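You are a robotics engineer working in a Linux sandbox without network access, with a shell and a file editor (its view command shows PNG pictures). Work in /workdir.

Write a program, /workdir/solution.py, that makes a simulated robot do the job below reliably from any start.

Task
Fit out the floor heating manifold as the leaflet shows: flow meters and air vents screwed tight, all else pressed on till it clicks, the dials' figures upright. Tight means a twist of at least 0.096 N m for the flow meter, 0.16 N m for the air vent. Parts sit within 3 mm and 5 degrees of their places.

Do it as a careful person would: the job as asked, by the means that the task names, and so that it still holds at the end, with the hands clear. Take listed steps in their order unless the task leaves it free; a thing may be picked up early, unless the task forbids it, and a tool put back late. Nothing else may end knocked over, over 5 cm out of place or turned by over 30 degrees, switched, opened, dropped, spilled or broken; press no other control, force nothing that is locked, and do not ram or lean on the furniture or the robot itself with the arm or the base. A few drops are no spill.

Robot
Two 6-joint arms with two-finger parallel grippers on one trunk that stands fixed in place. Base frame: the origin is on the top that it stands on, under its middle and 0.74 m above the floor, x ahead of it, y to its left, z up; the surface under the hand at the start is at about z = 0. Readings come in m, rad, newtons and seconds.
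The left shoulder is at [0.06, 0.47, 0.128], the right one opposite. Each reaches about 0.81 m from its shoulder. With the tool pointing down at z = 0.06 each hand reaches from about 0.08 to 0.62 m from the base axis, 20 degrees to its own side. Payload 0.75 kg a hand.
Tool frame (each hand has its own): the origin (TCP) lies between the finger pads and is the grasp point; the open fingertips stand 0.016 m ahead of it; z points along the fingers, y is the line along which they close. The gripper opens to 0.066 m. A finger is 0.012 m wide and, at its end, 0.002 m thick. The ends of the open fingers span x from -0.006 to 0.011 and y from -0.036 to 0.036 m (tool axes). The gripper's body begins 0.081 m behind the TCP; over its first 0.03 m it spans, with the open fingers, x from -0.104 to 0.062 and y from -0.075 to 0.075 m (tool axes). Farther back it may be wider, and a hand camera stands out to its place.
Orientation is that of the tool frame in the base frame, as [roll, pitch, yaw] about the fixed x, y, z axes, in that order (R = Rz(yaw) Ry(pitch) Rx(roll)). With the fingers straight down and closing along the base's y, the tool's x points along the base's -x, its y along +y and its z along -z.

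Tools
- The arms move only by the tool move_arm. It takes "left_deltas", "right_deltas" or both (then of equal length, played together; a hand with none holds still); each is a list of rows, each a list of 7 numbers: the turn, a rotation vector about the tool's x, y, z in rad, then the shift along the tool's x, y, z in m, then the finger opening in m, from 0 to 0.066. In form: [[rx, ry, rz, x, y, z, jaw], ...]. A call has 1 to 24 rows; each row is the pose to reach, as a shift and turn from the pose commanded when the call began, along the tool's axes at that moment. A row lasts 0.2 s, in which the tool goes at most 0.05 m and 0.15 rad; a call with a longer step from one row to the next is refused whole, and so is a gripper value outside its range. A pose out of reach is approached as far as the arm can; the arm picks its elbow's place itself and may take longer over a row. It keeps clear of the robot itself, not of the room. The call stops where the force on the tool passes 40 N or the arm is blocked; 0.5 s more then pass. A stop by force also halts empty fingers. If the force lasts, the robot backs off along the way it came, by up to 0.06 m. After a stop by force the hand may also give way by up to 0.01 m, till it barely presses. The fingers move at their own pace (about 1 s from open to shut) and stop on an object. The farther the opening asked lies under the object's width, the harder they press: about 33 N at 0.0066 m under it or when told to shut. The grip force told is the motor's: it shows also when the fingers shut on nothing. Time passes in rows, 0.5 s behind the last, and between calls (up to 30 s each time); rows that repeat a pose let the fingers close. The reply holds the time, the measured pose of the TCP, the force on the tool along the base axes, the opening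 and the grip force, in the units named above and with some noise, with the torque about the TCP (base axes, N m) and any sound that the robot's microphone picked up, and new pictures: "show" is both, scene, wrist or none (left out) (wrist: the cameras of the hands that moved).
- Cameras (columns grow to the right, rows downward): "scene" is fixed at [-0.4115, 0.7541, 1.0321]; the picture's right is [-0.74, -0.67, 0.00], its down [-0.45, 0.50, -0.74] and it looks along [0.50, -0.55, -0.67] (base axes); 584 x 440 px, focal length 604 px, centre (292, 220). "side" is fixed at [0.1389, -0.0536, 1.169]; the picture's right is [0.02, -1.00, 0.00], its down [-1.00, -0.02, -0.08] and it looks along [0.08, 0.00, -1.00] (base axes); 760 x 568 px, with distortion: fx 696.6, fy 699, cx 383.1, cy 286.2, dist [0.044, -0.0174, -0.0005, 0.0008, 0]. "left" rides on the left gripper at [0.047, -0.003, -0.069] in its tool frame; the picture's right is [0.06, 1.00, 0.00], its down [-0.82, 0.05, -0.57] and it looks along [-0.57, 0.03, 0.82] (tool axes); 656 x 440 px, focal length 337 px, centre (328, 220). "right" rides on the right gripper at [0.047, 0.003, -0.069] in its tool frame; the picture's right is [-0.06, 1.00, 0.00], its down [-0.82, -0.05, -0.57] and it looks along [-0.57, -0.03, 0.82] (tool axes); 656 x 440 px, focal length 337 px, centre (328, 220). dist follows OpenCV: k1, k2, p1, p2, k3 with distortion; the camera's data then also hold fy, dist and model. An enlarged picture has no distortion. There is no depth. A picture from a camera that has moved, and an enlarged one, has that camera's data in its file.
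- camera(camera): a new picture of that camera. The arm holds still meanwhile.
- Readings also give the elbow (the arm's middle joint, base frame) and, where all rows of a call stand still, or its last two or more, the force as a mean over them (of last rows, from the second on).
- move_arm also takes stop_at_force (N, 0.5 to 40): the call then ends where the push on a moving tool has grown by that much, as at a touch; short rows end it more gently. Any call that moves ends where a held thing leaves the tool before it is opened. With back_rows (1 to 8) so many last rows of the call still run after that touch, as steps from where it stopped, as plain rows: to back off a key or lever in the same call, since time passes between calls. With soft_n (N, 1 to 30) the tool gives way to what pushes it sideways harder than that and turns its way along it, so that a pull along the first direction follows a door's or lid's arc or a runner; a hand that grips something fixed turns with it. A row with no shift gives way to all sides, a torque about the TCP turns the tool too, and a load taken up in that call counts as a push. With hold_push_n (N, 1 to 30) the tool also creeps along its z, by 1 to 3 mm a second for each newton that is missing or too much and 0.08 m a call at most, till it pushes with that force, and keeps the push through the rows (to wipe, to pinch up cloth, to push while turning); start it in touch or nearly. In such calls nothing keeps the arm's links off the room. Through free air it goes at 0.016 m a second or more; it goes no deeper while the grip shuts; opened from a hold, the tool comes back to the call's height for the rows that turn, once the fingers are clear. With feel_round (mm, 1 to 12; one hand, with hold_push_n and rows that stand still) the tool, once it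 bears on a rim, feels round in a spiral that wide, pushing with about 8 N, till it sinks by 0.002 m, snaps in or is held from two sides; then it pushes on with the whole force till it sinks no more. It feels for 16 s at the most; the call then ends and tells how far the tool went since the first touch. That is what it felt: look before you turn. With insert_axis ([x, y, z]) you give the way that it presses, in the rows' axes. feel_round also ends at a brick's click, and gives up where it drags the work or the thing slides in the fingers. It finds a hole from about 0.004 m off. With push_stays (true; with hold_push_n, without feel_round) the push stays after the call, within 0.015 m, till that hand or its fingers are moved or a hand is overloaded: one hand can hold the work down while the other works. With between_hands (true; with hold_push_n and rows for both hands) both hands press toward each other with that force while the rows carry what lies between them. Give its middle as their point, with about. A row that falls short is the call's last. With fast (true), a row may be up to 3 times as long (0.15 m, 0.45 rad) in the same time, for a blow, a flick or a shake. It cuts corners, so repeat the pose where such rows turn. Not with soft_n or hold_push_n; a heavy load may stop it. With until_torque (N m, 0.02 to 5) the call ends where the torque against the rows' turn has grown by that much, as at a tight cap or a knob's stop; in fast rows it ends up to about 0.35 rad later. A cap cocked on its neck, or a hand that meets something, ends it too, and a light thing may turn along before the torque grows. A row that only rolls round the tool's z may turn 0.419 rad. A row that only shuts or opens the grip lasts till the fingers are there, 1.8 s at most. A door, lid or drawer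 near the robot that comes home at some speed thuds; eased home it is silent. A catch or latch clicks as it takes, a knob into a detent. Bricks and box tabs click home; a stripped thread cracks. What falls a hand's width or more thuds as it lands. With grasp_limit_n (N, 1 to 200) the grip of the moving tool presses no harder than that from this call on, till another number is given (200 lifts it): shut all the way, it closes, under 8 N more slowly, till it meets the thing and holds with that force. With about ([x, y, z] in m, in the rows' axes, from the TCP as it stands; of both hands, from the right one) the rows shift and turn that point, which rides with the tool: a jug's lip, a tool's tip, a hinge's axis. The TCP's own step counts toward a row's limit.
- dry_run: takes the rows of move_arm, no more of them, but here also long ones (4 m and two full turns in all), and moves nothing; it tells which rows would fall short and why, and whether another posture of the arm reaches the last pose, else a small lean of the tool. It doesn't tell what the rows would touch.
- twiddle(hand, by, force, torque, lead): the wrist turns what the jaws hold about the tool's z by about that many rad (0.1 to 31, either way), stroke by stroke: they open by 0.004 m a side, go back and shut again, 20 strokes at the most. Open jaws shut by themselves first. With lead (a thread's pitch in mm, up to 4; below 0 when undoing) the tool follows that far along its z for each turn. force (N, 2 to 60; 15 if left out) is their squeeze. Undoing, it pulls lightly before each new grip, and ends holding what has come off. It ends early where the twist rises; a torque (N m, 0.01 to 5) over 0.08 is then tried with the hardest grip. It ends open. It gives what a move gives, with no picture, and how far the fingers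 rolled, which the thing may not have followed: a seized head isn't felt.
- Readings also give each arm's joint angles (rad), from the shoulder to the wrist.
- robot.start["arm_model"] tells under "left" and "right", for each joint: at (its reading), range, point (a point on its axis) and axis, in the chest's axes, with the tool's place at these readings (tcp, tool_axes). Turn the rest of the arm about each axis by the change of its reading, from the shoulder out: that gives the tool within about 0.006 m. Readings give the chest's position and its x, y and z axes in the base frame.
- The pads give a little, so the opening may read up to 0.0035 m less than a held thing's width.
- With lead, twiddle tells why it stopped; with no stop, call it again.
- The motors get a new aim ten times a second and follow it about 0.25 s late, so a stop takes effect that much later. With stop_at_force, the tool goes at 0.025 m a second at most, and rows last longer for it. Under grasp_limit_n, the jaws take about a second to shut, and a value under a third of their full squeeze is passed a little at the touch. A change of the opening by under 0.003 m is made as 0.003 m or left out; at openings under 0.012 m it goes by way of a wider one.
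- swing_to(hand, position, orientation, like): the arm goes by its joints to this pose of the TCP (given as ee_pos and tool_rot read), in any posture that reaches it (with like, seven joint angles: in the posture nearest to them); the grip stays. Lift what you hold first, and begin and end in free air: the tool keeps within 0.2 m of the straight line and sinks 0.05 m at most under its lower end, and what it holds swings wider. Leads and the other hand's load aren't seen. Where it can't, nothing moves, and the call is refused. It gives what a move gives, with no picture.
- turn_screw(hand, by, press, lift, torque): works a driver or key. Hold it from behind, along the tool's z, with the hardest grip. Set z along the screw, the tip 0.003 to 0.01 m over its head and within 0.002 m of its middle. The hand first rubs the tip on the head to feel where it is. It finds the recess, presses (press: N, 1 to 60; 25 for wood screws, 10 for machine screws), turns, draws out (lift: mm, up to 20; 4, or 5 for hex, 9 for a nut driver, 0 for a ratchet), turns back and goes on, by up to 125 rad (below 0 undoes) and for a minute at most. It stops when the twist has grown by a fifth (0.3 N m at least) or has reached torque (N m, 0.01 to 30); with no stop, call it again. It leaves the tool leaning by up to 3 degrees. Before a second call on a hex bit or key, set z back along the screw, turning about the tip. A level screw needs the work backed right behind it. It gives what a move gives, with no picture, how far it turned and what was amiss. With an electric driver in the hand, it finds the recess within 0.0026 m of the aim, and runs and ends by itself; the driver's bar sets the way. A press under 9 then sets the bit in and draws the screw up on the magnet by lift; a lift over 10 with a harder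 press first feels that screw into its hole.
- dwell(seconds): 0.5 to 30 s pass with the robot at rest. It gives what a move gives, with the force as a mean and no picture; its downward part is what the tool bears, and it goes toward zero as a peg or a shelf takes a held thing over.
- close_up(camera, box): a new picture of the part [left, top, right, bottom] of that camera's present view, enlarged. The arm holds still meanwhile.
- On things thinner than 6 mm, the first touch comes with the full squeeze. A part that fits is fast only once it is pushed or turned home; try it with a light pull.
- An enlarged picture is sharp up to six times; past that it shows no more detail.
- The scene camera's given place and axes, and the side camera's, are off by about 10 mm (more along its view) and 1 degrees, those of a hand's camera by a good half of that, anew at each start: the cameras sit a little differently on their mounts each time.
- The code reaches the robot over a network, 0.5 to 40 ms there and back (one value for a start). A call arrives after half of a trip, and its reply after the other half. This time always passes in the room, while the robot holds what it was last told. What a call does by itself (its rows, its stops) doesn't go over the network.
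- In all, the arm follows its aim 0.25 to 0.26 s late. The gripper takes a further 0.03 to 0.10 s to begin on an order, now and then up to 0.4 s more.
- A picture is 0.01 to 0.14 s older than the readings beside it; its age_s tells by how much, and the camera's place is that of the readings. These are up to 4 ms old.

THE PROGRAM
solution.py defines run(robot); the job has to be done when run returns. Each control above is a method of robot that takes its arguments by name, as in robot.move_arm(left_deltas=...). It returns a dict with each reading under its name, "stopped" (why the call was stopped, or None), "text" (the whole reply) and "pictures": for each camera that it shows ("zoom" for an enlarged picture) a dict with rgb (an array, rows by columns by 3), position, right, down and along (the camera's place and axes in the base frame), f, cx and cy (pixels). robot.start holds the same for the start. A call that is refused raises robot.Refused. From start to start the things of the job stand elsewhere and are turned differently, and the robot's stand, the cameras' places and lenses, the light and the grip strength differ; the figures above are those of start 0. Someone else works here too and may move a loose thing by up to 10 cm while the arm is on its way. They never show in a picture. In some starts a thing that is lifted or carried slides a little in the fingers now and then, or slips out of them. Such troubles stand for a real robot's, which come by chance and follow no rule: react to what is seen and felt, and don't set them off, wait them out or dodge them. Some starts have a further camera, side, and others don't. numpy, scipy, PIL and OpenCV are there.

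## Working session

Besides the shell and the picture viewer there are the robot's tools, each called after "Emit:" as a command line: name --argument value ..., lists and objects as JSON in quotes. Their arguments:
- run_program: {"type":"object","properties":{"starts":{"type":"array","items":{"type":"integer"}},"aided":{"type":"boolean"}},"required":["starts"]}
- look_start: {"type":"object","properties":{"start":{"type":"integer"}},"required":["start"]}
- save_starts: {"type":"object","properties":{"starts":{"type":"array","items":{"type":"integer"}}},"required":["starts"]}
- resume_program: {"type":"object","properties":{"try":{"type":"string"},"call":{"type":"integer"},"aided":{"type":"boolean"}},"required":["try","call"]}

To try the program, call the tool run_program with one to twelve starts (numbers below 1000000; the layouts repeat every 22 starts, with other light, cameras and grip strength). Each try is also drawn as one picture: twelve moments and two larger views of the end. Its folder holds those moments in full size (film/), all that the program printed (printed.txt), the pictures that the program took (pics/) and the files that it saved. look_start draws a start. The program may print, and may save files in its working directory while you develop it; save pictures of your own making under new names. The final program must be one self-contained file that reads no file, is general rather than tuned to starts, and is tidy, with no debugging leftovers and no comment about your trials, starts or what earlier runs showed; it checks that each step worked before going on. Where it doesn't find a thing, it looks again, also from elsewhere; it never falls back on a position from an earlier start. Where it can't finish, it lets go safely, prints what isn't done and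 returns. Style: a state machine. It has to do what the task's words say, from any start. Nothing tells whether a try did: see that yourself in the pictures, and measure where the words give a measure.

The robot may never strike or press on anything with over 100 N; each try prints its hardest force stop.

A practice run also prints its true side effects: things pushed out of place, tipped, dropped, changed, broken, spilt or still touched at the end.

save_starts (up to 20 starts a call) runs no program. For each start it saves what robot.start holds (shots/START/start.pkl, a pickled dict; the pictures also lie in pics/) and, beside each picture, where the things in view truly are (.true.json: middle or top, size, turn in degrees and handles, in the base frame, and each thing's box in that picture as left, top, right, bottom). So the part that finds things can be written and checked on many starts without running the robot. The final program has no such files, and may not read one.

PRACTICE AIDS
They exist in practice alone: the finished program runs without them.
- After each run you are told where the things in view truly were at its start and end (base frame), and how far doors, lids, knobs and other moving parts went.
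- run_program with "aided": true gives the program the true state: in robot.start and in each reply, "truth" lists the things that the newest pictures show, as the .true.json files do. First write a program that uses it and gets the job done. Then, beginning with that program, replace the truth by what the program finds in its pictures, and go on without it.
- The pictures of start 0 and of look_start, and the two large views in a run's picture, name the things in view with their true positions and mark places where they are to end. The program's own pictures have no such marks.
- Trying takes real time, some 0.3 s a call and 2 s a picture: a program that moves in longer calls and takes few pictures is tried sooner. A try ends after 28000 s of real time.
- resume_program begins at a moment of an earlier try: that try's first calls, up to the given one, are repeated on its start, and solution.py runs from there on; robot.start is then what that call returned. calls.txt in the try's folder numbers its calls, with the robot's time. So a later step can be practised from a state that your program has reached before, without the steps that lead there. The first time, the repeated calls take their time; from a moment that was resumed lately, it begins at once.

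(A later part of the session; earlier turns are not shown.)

```bash
cd /workdir && cat src/c_bench.py src/c_parts.py; cat t68.py; cat harness.py; cat mk.py; cat h_over.py; cat ed.py
```

```text
# ---------------------------------------------------------------- the manifold and its block
# In mm from the middle of the manifold's board at table height, x ahead and y to the left.

BOARD_TOP, BOARD_HALF = 17.4, (95, 195)
BLOCK_TOP, BLOCK_X, BLOCK_Y = 22.4, (-105, 155), (237.6, 354)
BLOCK_HOLES = [(-80 + 70 * i, y, radius) for y, radii in ((260, (8.5,) * 4), (332, (7.5, 7.5, 4.5, 4.5)))
               for i, radius in enumerate(radii)]
CIRCUITS_Y, POCKET_Y, VENT_Y = (75, 25, -25, -75), 138, -135
FLOW_X, RETURN_X = 50, -50
BARS = ((FLOW_X, 85.4, "red"), (RETURN_X, 70.4, "blue"))  # x, height of the middle, colour
PORT_TOP, VALVE_SHOULDER, VALVE_TOP = 112.4, 98, 108.4
POCKET_RISE, VENT_RISE = 35.8, 27  # over the middle of their bar


def socket(radius, bottom, top, bore, footed=False):
    foot = [(radius + 1, bottom, None)] * footed
    return Lathe(*foot, (radius, bottom, "brass"), (radius, top - 1, "brass"), (radius - 1, top, "brass"),
                 (bore + 1, top, "brass", "bright"), (bore, top - 1, "dark", "bright"), (bore, top - 9, None),
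                 step=2.5 * MM)


def bench_shapes():
    port = socket(17, 101.6, PORT_TOP, 8.3, footed=True)
    valve = Lathe((20, 86.1, None), (18.7, 86.1, "brass"), (18.7, VALVE_SHOULDER, "brass"),
                  (14.8, VALVE_SHOULDER, "brass"), (14.8, VALVE_TOP - 1.2, "brass"), (13.6, VALVE_TOP, "brass"),
                  (0, VALVE_TOP, None), step=2.5 * MM)
    shapes = [(shape, Pose([x * MM, y * MM, 0]))
              for y in CIRCUITS_Y for shape, x in ((port, FLOW_X), (valve, RETURN_X))]
    for x, level, colour in BARS:
        cap = Lathe((15.2, 171, colour), (15.2, 181.3, colour), (0, 181.3, None), step=2.5 * MM)
        shapes += [(socket(8.6, level + 18, level + POCKET_RISE, 4.4), Pose([x * MM, POCKET_Y * MM, 0])),
                   (socket(13.2, level + 17, level + VENT_RISE, 7.3), Pose([x * MM, VENT_Y * MM, 0])),
                   (cap, Pose([x * MM, 0, level * MM], turn(-X * np.pi / 2)))]
    for x, y, radius in BLOCK_HOLES:
        hole = Lathe((radius + 1, BLOCK_TOP, "wood"), (radius, BLOCK_TOP, "dark", "bright"),
                     (radius, BLOCK_TOP - 5, None), step=2.5 * MM)
        shapes.append((hole, Pose([x * MM, y * MM, 0])))
    return shapes


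def bench_solids():
    boxes = [(-BOARD_HALF[0], BOARD_HALF[0], -BOARD_HALF[1], BOARD_HALF[1], -20, BOARD_TOP),
             (*BLOCK_X, *BLOCK_Y, -20, BLOCK_TOP),
             *((-84, 84, y - 10, y + 10, 0, BOARD_TOP + 2) for y in (-100, 100))]
    posts = [post for y in CIRCUITS_Y for post in ((FLOW_X, y, 17, 101, PORT_TOP - 1),
                                                   (RETURN_X, y, 18.7, 86, VALVE_SHOULDER),
                                                   (RETURN_X, y, 14.8, VALVE_SHOULDER, VALVE_TOP - 1))]
    for x, level, _ in BARS:
        boxes += [(x - 15.5, x + 15.5, -112, 112, level - 16, level + 15.5),
                  (x - 17, x + 17, 112, 169, level - 18, level + 17),
                  (x - 12, x + 12, 169, 180.5, level - 12, level + 12),
                  (x - 16, x + 16, -161, -112, level - 17, level + 16),
                  (x - 11, x + 11, -86, 86, level - 40, level - 16)]
        boxes += [(x - 12, x + 12, y - 8, y + 8, 0, level - 16) for y in (-100, 100)]
        posts += [(x, POCKET_Y, 8.6, level, level + POCKET_RISE - 1), (x, VENT_Y, 13.2, level, level + VENT_RISE - 1)]
    return [box(*sizes) for sizes in boxes] + [post(*sizes) for sizes in posts]


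BENCH_SHAPES, BENCH_SOLIDS = bench_shapes(), bench_solids()
BENCH = Solids(BENCH_SOLIDS)
BENCH_CAPS = [place(shape.hull) for shape, place in BENCH_SHAPES if shape.skin[0] in ("red", "blue")]


def bench_edges(eye):
    """The edges of manifold, board and block that face an eye."""
    pieces = [shape.edges(place, eye) for shape, place in BENCH_SHAPES]
    pieces.append(rectangle_edges(BOARD_TOP * MM * Z, BOARD_HALF[0] * MM * X, BOARD_HALF[1] * MM * Y, "bright", 8 * MM))
    block = rectangle_edges(np.array([np.mean(BLOCK_X), np.mean(BLOCK_Y), BLOCK_TOP]) * MM,
                            np.ptp(BLOCK_X) / 2 * MM * X, np.ptp(BLOCK_Y) / 2 * MM * Y, "wood", 8 * MM)
    pieces.append(block[((eye - block.point) * block.out).sum(1) < 0])
    for x, level, colour in BARS:
        if eye[0] < (x - 36) * MM:
            label = np.array([x - 16.3, 0, level]) * MM
            pieces.append(rectangle_edges(label, 25 * MM * Y, 6.2 * MM * Z, colour, 3 * MM))
    return Edges.join(pieces)


# The leaflet is an A3 sheet that leans back. Its frame has its origin under the middle of its lower edge.
LEAFLET_HALF = np.array([210, 148.5]) * MM
LEAFLET_SHEET = Pose(R=turn(30 * DEG * Y)) @ Pose(LEAFLET_HALF[1] * Z)
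LEAFLET_SOLIDS = placed([box(-4, 10, -215, 215, -152, 153)], LEAFLET_SHEET) + [box(30, 150, -215, 215, 0, 50)]
LEAFLET_BORDER = rectangle_edges(np.zeros(3), LEAFLET_HALF[0] * Y, LEAFLET_HALF[1] * Z, "bright", 16 * MM).placed(LEAFLET_SHEET)

# In the robot's frame: the wall, the mast and the feet of the arms.
ROOM_SOLIDS = [box(755, 900, -1500, 1500, 0, 1000), post(0, 0, 50, 0, 70),
               *placed([post(0, 0, 32, 0, 900)], Pose(0.06 * Z, turn(-30 * DEG * Y))),
               *(solid for y in (-470, 470) for solid in (post(60, y, 105, 0, 22), post(60, y, 62, 0, 180),
                                                          box(-160, 0, y - 60, y + 60, 0, 110)))]
# The robot lets no hand into these zones round its own body, going by the joints' readings.
KEEP_OUT = Solids([*placed([post(0, 0, 66, 0, 900)], Pose(0.06 * Z, turn(-30 * DEG * Y))),
                   *(post(x, foot + y, 71, -40, 84) for foot in (-470, 470)
                     for x, y in ((99, 26), (99, 0), (99, -26), (72, 26), (72, -26), (45, 39), (45, -39)))])


# ---------------------------------------------------------------- the loose parts

DOWN = np.diag([-1.0, 1.0, -1.0])
JAW_OPEN, PLAY = 66 * MM, 8 * MM


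@dataclass(eq=False)
class Grip:
    pose: Pose  # of the tool in the part's frame
    width: float

    @property
    def opening(self):
        return min(self.width + PLAY, JAW_OPEN)

    def tool(self, pose, spin):
        return pose @ Pose(R=about_z(spin)) @ self.pose


@dataclass(eq=False)
class Kind:
    name: str
    shape: Lathe
    rests: tuple   # the tilts of its axis at which it can lie on a top, in degrees
    count: int
    body: tuple    # cylinders that hold it: radius, bottom and top in mm
    grips: list    # the best first
    rough: list    # further grips, only to get it out of a tight place
    two_way: bool = False  # whether it is the same upside down

    @property
    def width(self):
        return self.grips[0].width

    def at_rest(self, middle, tilt, bearing):
        """The part lying on the table at this tilt (degrees), with its middle over this point."""
        part = Part(self, Pose(R=about_z(bearing) @ about_y(tilt * DEG)))
        return Part(self, part.pose.shifted(np.r_[(middle - part.middle)[:2], -part.lowest]))


@dataclass(eq=False)
class Part:
    kind: Kind
    pose: Pose
    doubt: float = 0.0  # how far off the pose may be
    merit: float = 1.0  # how well it fitted the picture
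    read: bool = False  # for a dial: whether the pose's x is known to be the top of its figures

    @property
    def middle(self):
        return self.pose(self.kind.shape.middle)

    @property
    def tilt(self):
        return angle_between(self.pose.axis, Z)

    @property
    def lowest(self):
        shape = self.kind.shape
        return self.pose.p[2] + (shape.z * np.cos(self.tilt) - shape.r * np.sin(self.tilt)).min()

    @property
    def on_seat(self):
        return self.lowest > 0.07

    @property
    def propped(self):
        return np.abs(np.array(self.kind.rests) * DEG - self.tilt).min() > 0.5 * DEG

    @property
    def likelihood(self):
        """Parts seldom lie otherwise than in their first way, or elsewhere than on the table."""
        return 0.85 ** (int(abs(self.tilt - self.kind.rests[0] * DEG) > DEG) + int(self.lowest > 5 * MM))

    @property
    def solids(self):
        return placed([post(0, 0, *sizes) for sizes in self.kind.body], self.pose)


def grips(width, *rows, cants=(0,), offsets=(0,)):
    """Each row gives a height on the part's axis (mm), the tool's lean to either side about its
    closing line (degrees), and how far beyond the TCP that point lies between the fingers (mm).
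    A cant tilts the closing line itself (degrees), an offset shifts the tool along it (mm)."""
    return [Grip(Pose(height * MM * Z, DOWN @ turn(cant * DEG * X) @ about_y(side * lean * DEG))
                 @ Pose(np.array([-2, offset, -depth]) * MM), width * MM)
            for cant in cants for offset in offsets for height, lean, depth in rows
            for side in ((-1, 1) if lean % 180 else (1,))]


def rim_grips(width, top):
    """Shallow grips on the upper rim of a flat part."""
    return [grip for cant in (0, 10, -10, 20, -20) for lean in (0, 10, 22, 35, 48)
            for grip in grips(width, (top - 4.5 - width / 2 * math.sin(abs(cant) * DEG), lean, 16), cants=(cant,))]


END_TO_END = grips(62, (31, 0, 11), (31, 0, 13), cants=(90, -90))


def dial(colour):
    shape = Lathe((0, 0, "brass"), (3, 0, "brass"), (4, 2.3, "brass"), (4, 19.7, colour), (18.3, 19.7, colour),
                  (20, 21.3, colour), (20, 35, colour), (17.9, 35, "white"), (0, 35, None))
    return Kind(f"{colour} dial", shape, (0, 52, 90, 180), 1, ((4, 0, 20), (20, 20, 35)),
                grips(40, (28, 0, 6), (28, 15, 6), (28, 30, 6), (28, 45, 6), (28, 65, 6), (28, 135, 15), (28, 180, 12)),
                rim_grips(40, 35))


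METER = Kind("flow meter",
             Lathe((0, 0, "brass"), (7.1, 0, "brass", "wood"), (7.8, 1, "brass"), (7.8, 10, "dark"), (11.8, 10, "dark"),
                   (11.8, 22, "dark"), (8, 26, "white"), (8, 60, "white"), (6.5, 62, "white"), (0, 62, None)),
             (95.5, 0), 4, ((8, 0, 9), (12, 9, 24), (8, 24, 62)),
             grips(16, (39, 60, 11), (39, 72, 10.5), (39, 50, 11.5), (39, 85, 9.5), (40, 40, 12), (39, 110, 10.5),
                   (42, 0, 5), (42, 25, 6)),
             grips(16, *itertools.product((36, 52), (90, 70, 110, 50, 130), (12,)), offsets=(0, 2.5, -2.5)) + END_TO_END)
VENT = Kind("air vent",
            Lathe((0, 0, "brass"), (6.2, 0, "brass", "wood"), (6.9, 1, "brass"), (6.9, 10, "brass"), (11, 10, "brass"),
                  (15, 18, "brass"), (15, 38, "brass"), (15.5, 50, "brass"), (13, 53, "brass"), (4.5, 53, "dark"),
                  (4.5, 62, "dark"), (0, 62, None)),
            (89.5, 0), 2, ((7, 0, 9), (15.3, 11, 53), (4.5, 53, 62)),
            grips(30, (34, 60, 7), (34, 72, 7), (34, 50, 7), (34, 85, 7), (35, 40, 7), (34, 60, 11), (34, 75, 11),
                  (34, 110, 9), (35, 0, 5), (35, 25, 6)),
            grips(14, (1.5, 100, 11), (2, 115, 11), (2, 130, 11)) + END_TO_END)
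COLLAR = Kind("locking collar",
              Lathe((12.7, 0, "red"), (16.2, 0, "red"), (16.2, 16, "red"), (12.7, 16, "red"), (12.7, 0, None)),
              (0, 90), 4, ((16.5, 0, 16),),
              grips(33, (2, 0, 16), (4, 15, 16), (5.8, 30, 16), (7, 42, 16), (8, 60, 10), (8, 90, 8)),
              rim_grips(33, 16), two_way=True)
RING = Kind("adapter ring",
            Lathe((15.4, 0, "dark"), (17.9, 0, "dark"), (17.9, 12, "dark"), (15.4, 12, "dark"), (15.4, 0, None)),
            (0, 90), 4, ((18, 0, 12),),
            grips(36, (1.5, 0, 16), (3.5, 15, 16), (5.3, 30, 16), (6, 50, 11), (6, 90, 8)),
            rim_grips(36, 12), two_way=True)
ACTUATOR = Kind("valve actuator",
                Lathe((0, 9, "white"), (18, 9, "white"), (18, 0, "white"), (22.1, 0, "white"), (22.1, 11, "dark"),
                      (22.1, 13, "white"), (22.1, 42, "white"), (17, 48, "white"), (10, 48, "blue"), (10, 50.5, "blue"),
                      (9, 51.5, "blue"), (0, 51.5, None)),
                (0, 90, 180), 4, ((22, 0, 46), (12, 46, 52)),
                grips(44, (30, 0, 6), (30, 15, 6), (30, 30, 6), (30, 45, 6), (28, 62, 4), (26, 135, 6)),
                rim_grips(44, 40) + grips(44, *itertools.product((22,), (90, 70, 110, 160), (11,))))
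DIALS = RED_DIAL, BLUE_DIAL = dial("red"), dial("blue")
KINDS = (METER, VENT, COLLAR, RING, ACTUATOR, RED_DIAL, BLUE_DIAL)
exec(open('off.py').read())
import re
np.set_printoptions(precision=0,suppress=True)
def _f(s,path,*a,**k): s.q=np.array(path[-1]); s.aim=s.q
Arm.follow=_f; Arm.swing=lambda s,q: setattr(s,'in_step',True)
class Stop(Exception): pass
def _stop(*a,**k): raise Stop
Room.look=_stop
_r=Space.route
def route(s,goal,jaw,load=None):
    t=time.time(); r=_r(s,goal,jaw,load)
    if r is None or 'v' in sys.argv:
        T=lambda q:s.arm.calibration.tool(s.arm.hand,q).p*1e3
        print('   route',r and len(r),s.arm.hand,T(s.arm.q),s.arm.q/DEG,'->',T(goal),goal/DEG,'clear',[round(s.clearance(q,jaw,.02,load)*1e3,1) for q in (s.arm.q,goal)],'%.1fs'%(time.time()-t))
    if r is None:
        start=s.arm.q
        for height in (.12,.2,.26,.32):
            path=[*s.raised(start,height),*s.raised(goal,height),goal]; D=dense([start,*path],.035)
            c=[s.clearance(q,jaw,.02,load) for q in D]; k=np.argmin(c[2:-2])+2
            print('      h',height,len(path),'min %.1f'%(c[k]*1e3),k,len(D),T(D[k]),'keepout %.1f'%(1e3*KEEP_OUT.clearance(forward(s.arm.hand,D[k])(BODY_PROBES),.002,.02)),(np.array(c[:4]+c[-4:])*1e3))
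    return r
Space.route=route
for d in sorted(_g.glob('runs/%s_start*'%sys.argv[1])):
    L=open(d+'/dev.txt').read().split('\n'); last=None
    for l in L:
        m=re.match(r'\d+ #(\d+) ([A-Z_]+) ',l)
        if m: last=m
        if 'no clear way' in l:
            # the checkpoint of that call may have been overwritten by a later state
            job,state,_=None,None,None
            f=d+'/j%04d.pk'%int(last[1]); job=load(f); st=State[last[2]]
            print(d,last[0],job.seat and job.seat.name)
            if st is State.APPROACH: job.spoilt=job.spoilt[:-1]
            try: getattr(job,st.name.lower())()
            except (Stop,Mishap) as e: print('   ->',type(e).__name__,e)


# ================= development harness (not part of the final program)
import os as _os, pickle as _pk, time as _time, sys as _sys, traceback as _tb, json as _json
np.set_printoptions(precision=1, suppress=True, linewidth=200)
_S = {'clock': 0, 'calls': 0, 'n': 0, 'log': []}
def say(*a): print('%.0f #%d' % (_S['clock'], _S['calls']), *a, file=open('dev.txt', 'a'))
def _tw(t): return t * np.r_[[1 / DEG] * 3, [1e3] * 3]
class _Robot:
    def __init__(s, r): s.__dict__.update(r=r, start=r.start, Refused=r.Refused)
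    def __getattr__(s, name):
        if name.startswith('__'): raise AttributeError(name)
        def f(**k):
            _S['calls'] += 1
            try: r = getattr(s.r, name)(**k)
            except s.Refused: _S['calls'] -= 1; raise
            _S['clock'] = r.get('clock', _S['clock'])
            extra = [l for l in r['text'].split('\n') if l and not l.startswith(('clock', 'left_', 'right_', 'left joints allow', 'right joints allow', 'chest', 'stops so', 'taken', 'truth'))]
            if extra and name not in ('camera', 'close_up'): say('      !', name, str(extra)[:420])
            return r
        return f
def _wrap(cls, name, after):
    old = getattr(cls, name)
    def new(s, *a, **k):
        t = _time.process_time(); r = old(s, *a, **k); _S['t' + name] = _S.get('t' + name, 0) + _time.process_time() - t
        after(s, r, *a, **k); return r
    setattr(cls, name, new)
_COL = [(255,0,255),(0,255,0),(255,255,0),(0,255,255),(255,0,0),(0,0,255),(255,0,0)]
def _keep(view, tag, *E):
    im = view.rgb.copy()
    for e in E:
        e, px, n = view.trace(e)
        for p, m in zip(px, e.material): cv2.circle(im, tuple((p * 16).round().astype(int).tolist()), 12, _COL[m], -1, cv2.LINE_AA, 4)
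    cv2.imwrite('o%04d_%s.jpg' % (_S['calls'], tag), im[..., ::-1], [1, 88])
def _desc(p): return '%s %s tilt %.0f d%.1f' % (p.kind.name, (p.middle * 1e3).round(), np.arccos(np.clip(p.pose.axis[2], -1, 1)) / DEG, p.doubt * 1e3)
_old_absorb = Calibration.absorb
def _absorb(s, at, pivot, fit): _S['fit'] = '%.2f %d %s' % (fit.share, fit.count, _tw(Pose(pivot).twist_to(fit.pose @ Pose(pivot)))); _old_absorb(s, at, pivot, fit)
Calibration.absorb = _absorb
def _look(s, v, arm):
    say('    look', arm.hand[0], _S['fit'] if v.anchored else 'free'); _S['view'] = v
    _pk.dump(dict(rgb=v.rgb, f=v.f, centre=v.centre, cam=(v.camera.p, v.camera.R), tool=(arm.tool.p, arm.tool.R), jaw=arm.jaw, hand=arm.hand, q=arm.q, bench=s.calibration.state[:4].copy(), leaflet=(s.leaflet.p, s.leaflet.R), state=_S.get('state'),
                  held=s.held and (s.held.kind.name, s.held.pose.p, s.held.pose.R), seats=[(t.filled, t.done) for t in s.seats], loose=[(p.kind.name, p.pose.p, p.pose.R, p.doubt) for p in s.loose], other=[a.q for a in s.arms]), open('v%04d.pk' % _S['calls'], 'wb'))
_wrap(Room, 'look', _look)
def _scan(s, r, arm, view):
    _keep(view, 'scan', *[p.kind.shape.edges(p.pose, view.camera.p) for p in s.loose]); now = {id(p): _desc(p) for p in s.loose}; was = _S.get('known', {})
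    say('    scan missing', [s.missing(k) for k in KINDS], 'interest %.0f' % s.interest.sum(), '+', [d for i, d in now.items() if i not in was], '-', [d for i, d in was.items() if i not in now]); _S['known'] = now; _S.setdefault('refs', []).extend(s.loose)
_wrap(Room, 'scan', _scan)
_old_locate = View.locate
def _locate(s, *a, **k): _S['prev'] = _S.get('last'); f = _S['last'] = _old_locate(s, *a, **k); return f
View.locate = _locate
def _held(s, r, arm, view):
    H = s.held.pose; say('    held', r, '%.2f/%.2f %d' % (_S['prev'].share, _S['last'].share, _S['last'].count), 'slid', _tw((arm.tool @ H).twist_to(_S['last'].pose)), 'mid', s.held.middle * 1e3, 'lean %.1f %.1f' % (np.arctan2(H.axis[0], -H.axis[2]) / DEG, np.arcsin(H.axis[1]) / DEG), 'jaw %.1f' % (arm.jaw * 1e3))
    _keep(view, 'held', s.held.kind.shape.edges(arm.tool @ H, view.camera.p))
_wrap(Room, 'sight_held', _held)
def _seated(s, r, arm, view, seat):
    f = _S['last']; say('    seated', seat.name, r is not None, '%.2f %d' % (f.share, f.count), _tw(seat.at(seat.home).twist_to(f.pose))); _keep(view, 'seated', seat.kind.shape.edges(f.pose, view.camera.p))
_wrap(Room, 'sight_seated', _seated)
def _choose(s, p):
    say('  pick', p and (p.arm.hand, _desc(p.part), 'lean %.0f' % (np.arctan2(-p.grip.pose.axis[0], -p.grip.pose.axis[2]) / DEG) + " w%.0f %s" % (p.grip.width * 1e3, "relay" if p.relay else ""), 'spin %.0f' % (p.spin / DEG), 'score %.1f' % (p.score * 1e3)))
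_wrap(Chooser, 'choose', _choose)
def _line(s, r, goal, *a, **k):
    if _S.get('state') in ('GRASP', 'SET_DOWN') and k.get('step'): say('      line z %.1f' % (goal.p[2] * 1e3), _tw(goal.twist_to(s.tool))[3:], 'F', s.force)
_wrap(Arm, 'line', _line)
_wrap(Arm, 'press', lambda s, r, tool, point, force: say('      press %.0f' % force, 'z %.1f' % (point[2] * 1e3), _tw(tool.twist_to(s.tool)), 'F', s.force))
def _follow(s, r, path, *a, **k):
    if 'lead' in k: say('      turn %.0f twist %.2f z %.1f jaw %.1f' % (len(path) * 10, s.twist, s.tool.p[2] * 1e3, s.jaw * 1e3), 'F', s.force, 'T', np.array(_S['reply'][s.hand + '_ft_torque']) * 100)
_wrap(Arm, 'follow', _follow)
_wrap(Space, 'strokes', lambda s, r, *a: say('    strokes', s.arm.hand, 'lean %.0f angle %.0f' % (r.lean / DEG, r.angle / DEG)))
for _c, _n in ((Space, 'route'), (Room, 'next_vantage')): _wrap(_c, _n, lambda *a, **k: None)
class _Pickler(_pk.Pickler):
    def persistent_id(s, o):
        if isinstance(o, _Robot): return 'robot'
        if isinstance(o, Kind): return o.name
        if isinstance(o, State): return 'S:' + o.name
    def reducer_override(s, o):
        if isinstance(o, type) and globals().get(o.__name__) is o and o.__module__ == __name__: return eval, ('__import__("builtins")._G[%r]' % o.__name__,)
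        return NotImplemented
class _Unpickler(_pk.Unpickler):
    def persistent_load(s, i): return _S['robot'] if i == 'robot' else State[i[2:]] if i[:2] == 'S:' else next(k for k in KINDS if k.name == i)
import builtins as _b; _b._G = globals()
_old_step = Job.step
def _step(s, state):
    _S['state'] = state.name; say(state.name, s.seat.name if s.seat and state.name in ('INSERT', 'SCREW') else '')
    with open('j%04d.pk' % _S['calls'], 'wb') as f: _Pickler(f).dump((s, state, _S['calls']))
    r = _old_step(s, state)
    return _HOOK(s, state, r)
Job.step = _step
def _HOOK(job, state, nxt): return nxt
_RESUME = None
def run(robot):
    R = _S['robot'] = _Robot(robot)
    try:
        if _RESUME:
            job, state, _S['calls'] = _Unpickler(open(_RESUME, 'rb')).load(); R.start = _pk.load(open(_os.path.dirname(_RESUME) + '/start.pk', 'rb'))
        else:
            job, state = Job(R), State.LOCATE
        _pk.dump(R.start, open('start.pk', 'wb'))
        job.run(state)
    except Exception:
        say(_tb.format_exc()); print('crashed')
    say({k: round(v) for k, v in _S.items() if k[0] == 't'}, 'cpu', round(_time.process_time()))
_old_take = Arm.take
def _take(s, reply):
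    _old_take(s, reply); _S['reply'] = reply
Arm.take = _take
_old_send = Arm.send
def _send(s, aims, **o):
    try: _old_send(s, aims, **o)
    finally:
        with open('moves.pk', 'ab') as f: _pk.dump((_S['calls'], _S.get('state'), s.hand, np.array(aims), s.q, s.force, np.array(_S['reply'][s.hand + '_ft_torque']), s.jaw, _S['clock']), f)
Arm.send = _send

_wrap(Job, 'sink', lambda s, r, offset, rim, floor: say('      sink off', offset[:2] * 1e3, 'rim %+.1f depth %.1f' % ((rim - s.seat.gate) * 1e3, (rim - r) * 1e3), 'at', (s.held_end - s.seat.spot)[:2] * 1e3, 'F', s.arm.force))
_old_read = read_dial
def read_dial(view, pose):
    r = _old_read(view, pose); say('    dial', r and '%.1f' % (np.arctan2(r.R[1, 0], r.R[0, 0]) / DEG)); return r
# usage: mk.py [final] | [hook.py ...] [resume=path]
import sys,glob
s=''.join(open(f).read() for f in sorted(glob.glob('/workdir/src/*.py')))
if 'final' not in sys.argv:
    s+=open('/workdir/harness.py').read().replace("print(f\"Could","say(f\"Could")
    s=s.replace('print(f"Could not','say(f"!! Could not')
    for a in sys.argv[1:]:
        s+='\n_RESUME=%r\n'%('/workdir/'+a[7:]) if a.startswith('resume=') else '\n'+open(a).read()
compile(s,'solution','exec'); open('/workdir/solution.py','w').write(s)
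_wrap(Space,'strokes',lambda s,r,*a: _S.setdefault('st',[]).append(r))
def _HOOK(job,state,nxt):
    seat=job.seat
    if state is State.CHECK and seat.done and seat.kind is METER and not _S.get('over') and int(_os.getcwd().split('start')[-1]) in (3,4):
        st=max(_S['st'][-2:],key=lambda o:o.value)
        if st.lean==0 and st.arm is job.arm:
            _S['over']=1; arm=job.arm; say('OVERTORQUE ')
            try:
                tool=st.tools[0].shifted((seat.home+29*MM-st.tools[0].p[2])*Z)
                job.travel_to(arm,backed(tool,.06),.036); arm.line(tool,within=1*MM); arm.pinch(.0236)
                for k in range(0,12,2): arm.follow(arm.q+st.path[k+1:k+3]-st.path[k],spin=st.spin,**arm.bearing_down(tool.p,1))
            except Mishap as m: say('!!',m)
            arm.relax(); arm.set_grip(.036); arm.line(backed(arm.tool,.06))
    if job.mishaps>14 or _S['clock']>2300: return State.FINISH if state is not State.FINISH and nxt is not State.END else nxt
    return nxt
def sub(f,a,b,n=1):
    f='/workdir/src/'+f if not f.startswith('/') else f
    s=open(f).read(); assert a in s,(f,a); open(f,'w').write(s.replace(a,b,n))
def between(f,a,b,new):
    f='/workdir/src/'+f if not f.startswith('/') else f
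    s=open(f).read(); i=s.index(a); j=s.index(b,i+1) if b else len(s); open(f,'w').write(s[:i]+new+s[j:])
```

```bash
cd /workdir && sed -n 130,227p src/b_shapes.py; cat src/e_hand.py; cat off.py
```

```text
    def flanks(self, band, eye, step):
        """The two lines along which the eye's rays graze a band of the profile."""
        nr, nz = self.normal[band]
        length = np.hypot(np.diff(self.r)[band], np.diff(self.z)[band])
        if nr < 0.05 or length < 1.5 * MM or not self.skin[band]:
            return []
        cosine = (nr * self.r[band] + nz * (self.z[band] - eye[2])) / (nr * norm(eye[:2]) + 1e-9)
        if abs(cosine) >= 1:
            return []
        count = int(np.ceil(length / step))
        distance = ((np.arange(count) + 0.5) / count * length)[:, None]
        found = []
        for side in (-1, 1):
            radial = heading(np.arctan2(eye[1], eye[0]) + side * np.arccos(cosine))
            along = self.run[band, 0] * radial + self.run[band, 1] * Z
            start = self.r[band] * radial + self.z[band] * Z
            found.append(Edges.of(start + distance * along, along, nr * radial + nz * Z, self.skin[band]))
        return found

    def edges(self, pose, eye, step=None):
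        """The edges that an eye sees of the shape at this pose."""
        eye, step = pose.inv(eye), step or self.step
        found = []
        for band in range(len(self.skin)):
            if band or self.closed:
                found += self.rim(band - 1, band, eye, step)
            found += self.flanks(band, eye, step)
        found = Edges.join(found)
        lifted = found.point + 0.1 * MM * unit(found.out)
        return found[~self.covers(lifted, eye)].placed(pose)


def box(x0, x1, y0, y1, z0, z1):
    """A solid from sizes in mm: the pose of its middle, its half sizes, and whether it is round."""
    low, high = np.array([x0, y0, z0]) * MM, np.array([x1, y1, z1]) * MM
    return Pose((low + high) / 2), (high - low) / 2, False


def post(x, y, radius, z0, z1):
    return *box(x - radius, x + radius, y - radius, y + radius, z0, z1)[:2], True


def placed(solids, pose):
    return [(pose @ middle, half, is_round) for middle, half, is_round in solids]


class Solids:
    """Boxes and cylinders, to test lines of sight and clearances against."""

    def __init__(self, solids):
        self.middle = np.array([solid[0].p for solid in solids])[:, None]
        self.axes = np.array([solid[0].R for solid in solids])
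        self.half = np.array([solid[1] for solid in solids])[:, None]
        self.round = np.array([solid[2] for solid in solids])[:, None]

    def hulls(self):
        """For each solid, points whose convex hull it is."""
        corners = np.array([(x, y, z) for x in (-1, 1) for y in (-1, 1) for z in (-1, 1)])
        rims = np.array([heading(k * np.pi / 6) + z * Z for k in range(12) for z in (-1, 1)])
        return [(rims if is_round else corners) * half @ axes.T + middle
                for middle, axes, half, is_round in zip(self.middle, self.axes, self.half, self.round)]

    def covers(self, points, eye):
        """Whether a solid lies between each point and the eye."""
        ray = unit(eye - points)
        start, ray = (points + 1.5 * MM * ray - self.middle) @ self.axes, ray @ self.axes + 1e-9
        near, far = (-self.half - start) / ray, (self.half - start) / ray
        enter, leave = np.minimum(near, far).max(2), np.maximum(near, far).min(2)
        a, b = (ray[..., :2] ** 2).sum(2), (ray[..., :2] * start[..., :2]).sum(2)
        square = b * b - a * ((start[..., :2] ** 2).sum(2) - (self.half[..., 0] - 0.4 * MM) ** 2)
        root = np.sqrt(np.maximum(square, 0))
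        enter = np.where(self.round, np.maximum(enter, (-root - b) / a), enter)
        leave = np.where(self.round, np.minimum(leave, (root - b) / a), leave)
        return ((leave > np.maximum(enter, 0)) & (enter < norm(eye - points))).any(0)

    def gaps(self, points, chosen=slice(None)):
        x, y, z = np.abs((points - self.middle[chosen]) @ self.axes[chosen]).transpose(2, 0, 1)
        half, is_round = self.half[chosen], self.round[chosen]
        x, y = np.where(is_round, np.sqrt(x * x + y * y), x), np.where(is_round, 0, y)
        x, y, z = x - half[..., 0], y - half[..., 1], z - half[..., 2]
        outside = np.sqrt(np.maximum(x, 0) ** 2 + np.maximum(y, 0) ** 2 + np.maximum(z, 0) ** 2)
        return outside + np.minimum(np.maximum(np.maximum(x, y), z), 0)

    def clearance(self, points, radii, enough):
        """The least gap between these balls and the solids, or enough if it is more than that."""
        middle = points.mean(0)
        near = self.gaps(middle[None])[:, 0] < (norm(points - middle) + radii).max() + enough
        return (self.gaps(points, near) - radii).min(initial=enough)


def rectangle_edges(centre, u, v, material, step):
    """The border of the rectangle with this centre and these half sides."""
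    pieces = []
    for along, out in ((u, v), (u, -v), (v, u), (v, -u)):
        count = max(2, int(2 * norm(along) / step))
        share = (np.arange(count)[:, None] + 0.5) / count * 2 - 1
        pieces.append(Edges.of(centre + out + share * along, unit(along), unit(out), material))
    return Edges.join(pieces)


# ---------------------------------------------------------------- arm and hand

HANDS = ("left", "right")
SIDE = {"left": 1, "right": -1}
UPPER_ARM, FOREARM, HAND_LENGTH = np.array([0.05955, 0, 0.3]), 0.3, 0.1998
JOINT_RANGE = np.array([[-3.05, 3.05], [-1.81, 1.22], [0.04, 3.10], [-3.05, 3.05], [0.2, 2.19], [-3.05, 3.05]]).T


def shoulder(hand):
    return np.array([0.06, 0.47 * SIDE[hand], 0.128])


def links(hand, q):
    """Upper arm, forearm and tool at these six joint angles, as poses of shoulder, elbow and TCP."""
    upper = Pose(shoulder(hand), about_z(q[0]) @ about_y(q[1]))
    fore = upper @ Pose(UPPER_ARM, about_y(q[2]))
    wrist = fore @ Pose(FOREARM * Z, about_z(q[3]) @ about_y(q[4]) @ about_z(q[5]))
    return upper, fore, wrist.shifted(HAND_LENGTH * wrist.axis)


def forward(hand, q):
    return links(hand, q)[2]


def inverse(hand, pose):
    """The joint angles for a pose of the TCP, elbow up, or None where the arm is too short."""
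    x, y, z = pose.p - HAND_LENGTH * pose.axis - shoulder(hand)
    upper, offset = math.hypot(*UPPER_ARM), math.atan2(UPPER_ARM[0], UPPER_ARM[2])
    cosine = (x * x + y * y + z * z - upper ** 2 - FOREARM ** 2) / (2 * upper * FOREARM)
    if abs(cosine) > 1:
        return None
    bend, waist = math.acos(cosine), math.atan2(y, x)
    lean = math.atan2(math.hypot(x, y), z) - math.atan2(FOREARM * math.sin(bend), upper + FOREARM * cosine)
    M = (about_z(waist) @ about_y(lean + bend)).T @ pose.R
    return np.array([waist, lean - offset, bend + offset, math.atan2(M[1, 2], M[0, 2]),
                     math.acos(min(1, max(-1, M[2, 2]))), math.atan2(M[2, 1], -M[2, 0])])


def jacobian(function, values, step=1e-5):
    """How the pose that a function gives turns and shifts with each of its values."""
    here = function(values)
    columns = []
    for nudge in step * np.eye(len(values)):
        there = function(values + nudge)
        spin = there.R @ here.R.T
        columns.append(np.r_[spin[2, 1], spin[0, 2], spin[1, 0], there.p - here.p] / step)
    return np.array(columns).T


# Cross sections of a finger in mm, in tool axes: z, x from and to, y from and to beyond the half opening.
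FINGER = np.array([[16, -0.5, 9.5, -0.6, 2], [0, -6, 13, 0.8, 7.5], [-30, -15.7, 18.9, 3.5, 20.3],
                   [-44, -22, 28, 5, 29], [-66, -26, 33, 5.5, 29]]) * MM


def finger_hulls(jaw):
    """The corners of the fingers' outer and inner halves, in tool axes."""
    return [np.array([[x, side * (y + jaw / 2), z] for z, *rest in sections for x in rest[:2] for y in rest[2:]])
            for sections in (FINGER[:3], FINGER[2:]) for side in (-1, 1)]


def finger_edges(jaw):
    """The outlines of the fingers as the hand's own camera sees them, in tool axes."""
    pieces = []
    for side in (-1, 1):
        inner, outer, tip, back, front = (np.array([x * MM, side * (y * MM + jaw / 2), z * MM]) for x, y, z in (
            (-0.5, -0.6, 14.6), (9.5, -0.6, 14.6), (9.5, 0.1, 14.6), (-15.7, 3.5, -31.4), (18.9, 20.3, -31.4)))
        for start, end, inward, count in ((tip, front, -side * Y - X, 24), (inner, outer, side * Y - Z, 8),
                                          (inner, back, side * Y + X, 24)):
            share = (np.arange(count)[:, None] + 0.7) / (count + 0.4)
            pieces.append(Edges.of(start + share * (end - start), unit(end - start), inward, "bright"))
    return Edges.join(pieces)


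def picture_pose(picture):
    axes = np.array([picture["right"], picture["down"], picture["along"]]).T
    return Pose(picture["position"], Rotation.from_matrix(axes).as_matrix())


def read_pose(reply, hand):
    return Pose(reply[f"{hand}_ee_pos"], Rotation.from_euler("xyz", reply[f"{hand}_tool_rot"]).as_matrix())


def joint_signs(hand):
    return np.array([-SIDE[hand], 1, 1, -SIDE[hand], 1, -SIDE[hand]])


def read_joints(reply, hand):
    """The six joint readings, refined by the finer reading of the tool's pose."""
    q = np.delete(reply[f"{hand}_joint angles"], 2) * joint_signs(hand)
    weights = np.r_[1, 1, 1, 3, 3, 3]
    slopes = weights[:, None] * jacobian(lambda angles: forward(hand, angles), q)
    miss = weights * forward(hand, q).twist_to(read_pose(reply, hand))
    return q + np.linalg.solve(slopes.T @ slopes + 0.5 * np.eye(6), slopes.T @ miss)


class Calibration:
    """A Kalman filter on where the hands and their cameras truly are, in the manifold's frame.

    Its state is the manifold's place (x, y, z, turn) and, for each hand, the offsets of
    the joints, the error of the camera's mount and a small error that holds near one posture only.
    """
    NEARBY = np.r_[[0.12 * DEG] * 3, [0.5 * MM] * 3]
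    FLOOR = np.diag(np.r_[[0.05 * DEG] * 3, [0.15 * MM] * 3] ** 2)

    def __init__(self, start):
        per_hand = np.r_[np.array([1.2, 1, 1.2, 3, 3, 3, 0.5, 0.5, 0.3]) * DEG, [5 * MM] * 3, self.NEARBY]
        self.covariance = np.diag(np.r_[0.05, 0.08, 1 * MM, 2 * DEG, per_hand, per_hand] ** 2)
        self.state = np.r_[0.33, -0.05, np.zeros(38)]
        self.slot = {hand: [slice(4 + 18 * i + k, 10 + 18 * i + k) for k in (0, 6, 12)] for i, hand in enumerate(HANDS)}
        self.drawn = {hand: read_pose(start, hand).inv @ picture_pose(start["pictures"][hand]) for hand in HANDS}
        self.posture = {hand: np.zeros(6) for hand in HANDS}

    def bench(self, state=None):
        state = self.state if state is None else state
        return Pose(state[:3], about_z(state[3]))

    def offsets(self, hand):
        return self.state[self.slot[hand][0]]

    def nearness(self, hand, q):
        return math.exp(-((q - self.posture[hand]) ** 2).sum() / 0.5)

    def tool(self, hand, q, state=None):
        """Where the TCP is when the joints read q."""
        state = self.state if state is None else state
        offsets, _, nearby = (state[part] for part in self.slot[hand])
        pose = self.bench(state).inv @ forward(hand, q + offsets)
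        return pose.twisted(nearby * self.nearness(hand, q), pose.p)

    def mount(self, hand, state=None):
        state = self.state if state is None else state
        return self.drawn[hand].twisted(state[self.slot[hand][1]], self.drawn[hand].p)

    def camera(self, hand, q, state=None):
        return self.tool(hand, q, state) @ self.mount(hand, state)

    def joints(self, hand, pose):
        """What the joints read when the TCP is at this pose, or None where the arm is too short."""
        offsets, _, nearby = (self.state[part] for part in self.slot[hand])
        q = inverse(hand, self.bench() @ pose)
        if q is not None and (nearness := self.nearness(hand, q - offsets)) > 0.01:
            q = inverse(hand, self.bench() @ pose.twisted(-nearness * nearby, pose.p))
        return None if q is None else q - offsets

    def move_to(self, hand, q):
        part, kept = self.slot[hand][2], self.nearness(hand, q)
        self.state[part] *= kept
        self.covariance[part] *= kept
        self.covariance[:, part] *= kept
        self.covariance[part, part] += np.diag(self.NEARBY ** 2) * (1 - kept ** 2)
        self.posture[hand] = q

    def loosen(self, hand):
        """Allows for a hand being farther off than the earlier views suggest."""
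        extra = np.zeros(len(self.state))
        extra[self.slot[hand][0]], extra[self.slot[hand][2]] = 0.25 * DEG, 8 * self.NEARBY
        self.covariance = self.covariance + np.diag(extra ** 2)

    def seeming(self, camera_at, pivot):
        """Where a fixed point would seem to be to the camera as now believed, given the true state."""
        believed = camera_at(self.state)
        return lambda state: believed @ camera_at(state).inv @ Pose(pivot)

    def spread(self, camera_at, pivot):
        slopes = jacobian(self.seeming(camera_at, pivot), self.state)
        return np.linalg.cholesky(slopes @ self.covariance @ slopes.T + self.FLOOR)

    def absorb(self, camera_at, pivot, fit):
        """Takes in the fit of a model that is known to lie at the origin."""
        seeming, seen = self.seeming(camera_at, pivot), fit.pose @ Pose(pivot)
        information = np.linalg.solve(np.eye(6) + fit.information @ self.FLOOR, fit.information)
        state = self.state
        for _ in range(3):
            slopes = jacobian(seeming, state)
            cross = self.covariance @ slopes.T
            gain = cross @ np.linalg.solve(np.eye(6) + information @ slopes @ cross, information)
            state = self.state + gain @ (seeming(state).twist_to(seen) + slopes @ (state - self.state))
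        covariance = self.covariance - gain @ cross.T
        self.state, self.covariance = state, (covariance + covariance.T) / 2
# offline: load a job checkpoint with the present source
import glob as _g, pickle, time, json, sys, os
exec(compile(''.join(open(f).read() for f in sorted(_g.glob('/workdir/src/*.py')))+open('/workdir/harness.py').read(),'all_src','exec'))
from mont import mont
def say(*a): print(*a)
class _Fake:
    Refused=KeyError
def load(path):
    f=_Fake(); f.start=pickle.load(open(os.path.dirname(path)+'/start.pk','rb')); _S['robot']=_Robot(f)
    return _Unpickler(open(path,'rb')).load()[0]
def loadview(path):
    d=pickle.load(open(path,'rb'))
    v=View(dict(rgb=d['rgb'],f=d['f'],cx=d['centre'][0]+.5,cy=d['centre'][1]+.5),Pose(*d['cam'])); T=Pose(*d['tool'])
    for k in finger_hulls(d['jaw']): v.hide(T(k),3)
    return v,d
COL={'dark':(255,0,255),'red':(0,255,0),'blue':(255,255,0),'brass':(0,255,255),'white':(255,0,0),'wood':(0,0,255),'bright':(255,0,0)}
def draw(v,E,s=1,im=None):
    if im is None: im=cv2.resize(v.rgb,None,fx=s,fy=s,interpolation=cv2.INTER_CUBIC)
    E,px,n=v.trace(E)
    for p,m in zip(px,E.material): cv2.circle(im,tuple(((p+.5)*s*16-8).round().astype(int).tolist()),14,COL.get(MATERIALS[m],(255,128,0)),-1,cv2.LINE_AA,4)
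    return im
```

```bash
cd /workdir && time python3 t68.py 034 2>&1 | cut -c1-220
```

```text
runs/034_start0 308 #210 APPROACH  None
   route None left [-159.  111.   65.] [-82.   5. 117.  -6.  43. 149.] -> [-197.  138.   44.] [-117.   10.  138.   84.   49. -140.] clear [np.float64(20.0), np.float64(20.0)] 0.1s
      h 0.12 3 min -18.0 26 50 [-162.  153.   97.] keepout -18.0 [20. 20. 20. 20. 20. 20. 20. 20.]
      h 0.2 3 min 5.5 28 58 [-165.  144.  178.] keepout 5.5 [20. 20. 20. 20. 20. 20. 20. 20.]
      h 0.26 3 min 11.5 58 64 [-200.  119.  123.] keepout 11.5 [20. 20. 20. 20. 15. 19. 20. 20.]
      h 0.32 3 min 3.1 66 72 [-202.  110.  132.] keepout 3.1 [20. 20. 20. 20.  9. 15. 20. 20.]
   -> Mishap there is no clear way
runs/034_start0 312 #214 APPROACH  None
   route None left [-156.  119.  110.] [-82.   0. 114.  -6.  51. 149.] -> [-197.  138.   44.] [-117.   10.  138.   84.   49. -140.] clear [np.float64(20.0), np.float64(20.0)] 0.1s
      h 0.12 2 min -15.1 24 48 [-161.  157.   93.] keepout -15.1 [20. 20. 20. 20. 20. 20. 20. 20.]
      h 0.2 3 min 9.4 27 57 [-163.  147.  177.] keepout 9.4 [20. 20. 20. 20. 20. 20. 20. 20.]
      h 0.26 3 min 11.5 56 62 [-200.  119.  123.] keepout 11.5 [20. 20. 20. 20. 15. 19. 20. 20.]
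      h 0.32 3 min 3.1 63 69 [-202.  110.  132.] keepout 3.1 [20. 20. 20. 20.  9. 15. 20. 20.]
   -> Mishap there is no clear way
runs/034_start0 344 #243 APPROACH  None
   route None left [-164.  115.   64.] [-84.   5. 118.  -5.  43. 147.] -> [-198.  138.   44.] [-117.   10.  139.   86.   48. -141.] clear [np.float64(20.0), np.float64(20.0)] 0.1s
      h 0.12 3 min -16.1 26 50 [-163.  153.   99.] keepout -16.1 [20. 20. 20. 20. 20. 20. 20. 20.]
      h 0.2 3 min 6.6 28 58 [-166.  144.  179.] keepout 6.6 [20. 20. 20. 20. 20. 20. 20. 20.]
      h 0.26 3 min 13.8 58 64 [-200.  119.  124.] keepout 13.8 [20. 20. 20. 20. 17. 20. 20. 20.]
      h 0.32 3 min 5.2 66 72 [-202.  110.  133.] keepout 5.2 [20. 20. 20. 20. 11. 17. 20. 20.]
   -> Mishap there is no clear way
runs/034_start0 541 #391 SET_DOWN  None
   route None left [-64. 206.  57.] [-66.  -5. 132.   2.  38.  25.] -> [-162.  101.   59.] [-80.  12. 109. -12.  52. 109.] clear [np.float64(14.4), np.float64(9.2)] 0.0s
      h 0.12 3 min 8.7 7 21 [-88. 171. 122.] keepout 20.0 [14. 13. 16. 20. 20. 18. 13.  9.]
      h 0.2 3 min 9.2 2 31 [-60. 199.  97.] keepout 20.0 [12. 10.  9. 15. 20. 15. 12.  9.]
      h 0.26 3 min 5.1 2 43 [-59. 196.  92.] keepout 20.0 [11.  8.  5.  6. 15. 12. 10.  9.]
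      h 0.32 3 min 1.2 3 57 [-56. 190. 100.] keepout 20.0 [10.  6.  2.  1. 12. 10.  9.  9.]
   -> Mishap there is no clear way
runs/034_start0 1090 #800 SET_DOWN  None
   route None left [ 36. 219.  61.] [-35.   5. 124. -38.  46. -79.] -> [-157.   28.   66.] [-79.  19.  98. -20.  50.  69.] clear [np.float64(17.5), np.float64(8.0)] 0.0s
      h 0.12 3 min -5.2 19 30 [-77.  76. 121.] keepout 20.0 [13. 11. 11. 15. 18. 12. 10.  8.]
      h 0.2 3 min 6.2 2 41 [ 40. 212. 113.] keepout 20.0 [10.  7.  6. 14. 13. 11. 10.  8.]
      h 0.26 3 min 2.5 3 53 [ 44. 208. 117.] keepout 20.0 [11.  5.  3.  3. 11. 11.  9.  8.]
      h 0.32 3 min -1.1 3 69 [ 47. 204. 111.] keepout 20.0 [11.  4.  0. -1. 11.  9.  8.  8.]
   -> Mishap there is no clear way
runs/034_start4 61 #36 CARRY  flow meter 1
   route None right [-131.  -25.   53.] [  79.   16.  125. -144.   20.  149.] -> [ 48.  67. 171.] [ 59.  33.  60.  11.  47. 160.] clear [np.float64(18.1), np.float64(11.0)] 0.0s
      h 0.12 2 min -0.4 31 39 [ 43.  38. 156.] keepout 20.0 [19. 20. 20. 20.  1.  3.  7. 11.]
      h 0.2 2 min -12.8 3 38 [-81.  -1.  85.] keepout 20.0 [ 12.   8.  -7. -13.  20.  20.  20.  11.]
      h 0.26 2 min -6.4 8 54 [-29.  21. 131.] keepout 20.0 [13. 10. -2. -6. 20. 20. 19. 11.]
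      h 0.32 2 min -5.4 2 48 [-94.  -3.  89.] keepout 20.0 [13.  9. -5. -5. 20. 20. 20. 11.]
   -> Mishap there is no clear way
runs/034_start4 63 #39 CARRY  flow meter 1
   route None right [-131.  -26.   72.] [  79.   13.  124. -137.   17.  142.] -> [ 48.  67. 171.] [ 59.  33.  60.  11.  47. 160.] clear [np.float64(20.0), np.float64(11.0)] 0.0s
      h 0.12 2 min -0.6 30 38 [ 43.  38. 156.] keepout 20.0 [20. 20. 20. 20.  1.  3.  7. 11.]
      h 0.2 2 min -5.3 3 38 [-83.  -1. 102.] keepout 20.0 [19.  7. -5. -5. 20. 20. 20. 11.]
      h 0.26 2 min -4.6 4 54 [-76.   7. 116.] keepout 20.0 [20. 10. -2. -4. 20. 20. 19. 11.]
      h 0.32 2 min -2.1 3 48 [-83.   1. 117.] keepout 20.0 [20.  7. -2. -2. 20. 20. 20. 11.]
   -> Mishap there is no clear way
runs/034_start4 1164 #854 SCREW  air vent on the return bar
    strokes left lean -32 angle 100
    strokes right lean 0 angle 330
   route None right [ -94. -111.  140.] [ 90.  35.  83. -57. 108. -58.] -> [ -50. -135.  184.] [  60.   11.   83.    2.   86. -165.] clear [np.float64(9.7), np.float64(20.0)] 0.0s
      h 0.12 1 min -11.5 7 16 [ -62. -145.  135.] keepout 20.0 [ 6.  6.  0. -4. -2.  2. 12. 20.]
      h 0.2 3 min -1.0 10 20 [ -58. -145.  172.] keepout 20.0 [ 3. 10. 20. 20. 20. 20. 20. 20.]
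      h 0.26 3 min 19.1 2 29 [ -93. -105.  200.] keepout 19.1 [ 3. 10. 19. 20. 20. 20. 20. 20.]
      h 0.32 3 min 13.2 2 43 [ -92. -100.  189.] keepout 13.2 [ 5.  6. 13. 20. 20. 20. 20. 20.]
   -> Mishap there is no clear way
runs/034_start6 1524 #1155 SET_DOWN  None
   route None left [105. 149.  75.] [-33.  55.  45. -47.  81.  91.] -> [-225.  127.   75.] [-64.  36.  79. -43.  85. 115.] clear [np.float64(9.5), np.float64(20.0)] 0.0s
      h 0.12 3 min -16.3 12 24 [-70. 104. 120.] keepout 20.0 [11. 12. 12. -2. 20. 20. 20. 20.]
      h 0.2 3 min 3.4 2 28 [ 97. 153. 151.] keepout 20.0 [10.  6.  3. 16. 20. 20. 20. 20.]
      h 0.26 3 min 2.3 2 38 [ 96. 153. 139.] keepout 20.0 [ 9.  8.  2.  4. 20. 20. 20. 20.]
      h 0.32 3 min -0.1 3 52 [ 91. 156. 156.] keepout 20.0 [ 9.  7.  2. -0. 20. 20. 20. 20.]
   -> Mishap there is no clear way
runs/034_start6 1527 #1158 SET_DOWN  None
   route None left [105. 149.  94.] [-33.  54.  42. -47.  84.  88.] -> [-225.  127.   75.] [-64.  36.  79. -43.  85. 115.] clear [np.float64(11.8), np.float64(20.0)] 0.0s
      h 0.12 3 min -16.6 11 23 [-70. 104. 120.] keepout 20.0 [12. 12. -2. -8. 20. 20. 20. 20.]
      h 0.2 3 min 16.2 2 27 [ 94. 155. 174.] keepout 20.0 [ 9.  4. 16. 20. 20. 20. 20. 20.]
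      h 0.26 3 min 3.4 2 37 [ 94. 155. 159.] keepout 20.0 [10.  4.  3. 13. 20. 20. 20. 20.]
      h 0.32 3 min 0.6 2 51 [ 93. 155. 155.] keepout 20.0 [10.  4.  1. 11. 20. 20. 20. 20.]
   -> Mishap there is no clear way
runs/034_start6 1530 #1161 SET_DOWN  None
   route None left [104. 149. 112.] [-33.  54.  39. -47.  86.  86.] -> [-225.  127.   75.] [-64.  36.  79. -43.  85. 115.] clear [np.float64(12.2), np.float64(20.0)] 0.0s
      h 0.12 2 min -16.3 9 21 [-70. 104. 116.] keepout 20.0 [ -4.  -8. -10.  -8.  20.  20.  20.  20.]
      h 0.2 3 min 16.4 2 27 [ 93. 156. 179.] keepout 20.0 [ 7.  5. 16. 20. 20. 20. 20. 20.]
      h 0.26 3 min 14.3 2 37 [ 92. 156. 170.] keepout 20.0 [ 7.  3. 14. 18. 20. 20. 20. 20.]
      h 0.32 3 min 12.8 2 51 [ 91. 156. 168.] keepout 20.0 [ 6.  3. 13. 16. 20. 20. 20. 20.]
   -> Mishap there is no clear way
runs/034_start8 1578 #1184 CARRY  valve actuator 1
   route None right [ 176. -220.   74.] [26. 28. 81. -2. 54.  6.] -> [-49.  77. 158.] [64. 38. 48.  2. 77. -8.] clear [np.float64(20.0), np.float64(6.5)] 0.1s
      h 0.12 2 min -7.5 14 22 [ 62. -14. 145.] keepout 20.0 [20. 20. 20. 20.  7.  0. -1.  6.]
      h 0.2 3 min -1.0 23 36 [ 33.  15. 202.] keepout 20.0 [20. 20. 20. 20.  7.  7.  7.  6.]
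      h 0.26 3 min 7.9 38 41 [-57.  61. 200.] keepout 20.0 [20. 20. 20. 20. 20.  8.  0.  6.]
      h 0.32 3 min 9.0 49 52 [-57.  62. 201.] keepout 20.0 [20. 20. 20. 20. 20.  9.  0.  6.]
   -> Mishap there is no clear way
runs/034_start8 1581 #1187 CARRY  valve actuator 1
   route None right [ 177. -219.   96.] [26. 27. 79. -1. 58.  6.] -> [-49.  77. 158.] [64. 38. 48.  2. 77. -8.] clear [np.float64(20.0), np.float64(6.5)] 0.1s
      h 0.12 2 min -7.5 13 21 [ 62. -14. 145.] keepout 20.0 [20. 20. 20. 20.  7.  0. -0.  6.]
      h 0.2 3 min -1.1 21 34 [ 33.  15. 202.] keepout 20.0 [20. 20. 20. 20.  7.  7.  7.  6.]
      h 0.26 3 min 7.9 37 40 [-57.  61. 200.] keepout 20.0 [20. 20. 20. 20. 20.  8.  0.  6.]
      h 0.32 3 min 9.0 48 51 [-57.  62. 201.] keepout 20.0 [20. 20. 20. 20. 20.  9.  0.  6.]
   -> Mishap there is no clear way
runs/034_start8 1583 #1190 CARRY  valve actuator 1
   route None right [ 177. -219.  117.] [26. 26. 76. -1. 61.  6.] -> [-49.  77. 158.] [64. 37. 48.  2. 77. -8.] clear [np.float64(20.0), np.float64(6.5)] 0.1s
      h 0.12 1 min -7.6 12 19 [ 48.   1. 146.] keepout 20.0 [20. 20. 20. 20.  7.  0. -0.  6.]
      h 0.2 3 min -1.1 20 33 [ 33.  15. 202.] keepout 20.0 [20. 20. 20. 20.  7.  7.  7.  6.]
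      h 0.26 3 min 7.9 36 39 [-57.  61. 200.] keepout 20.0 [20. 20. 20. 20. 20.  8.  0.  6.]
      h 0.32 3 min 9.0 38 41 [-57.  62. 201.] keepout 20.0 [20. 20. 20. 20. 20.  9.  0.  6.]
   -> Mishap there is no clear way
real	0m3.672s
user	0m3.638s
sys	0m0.076s
```

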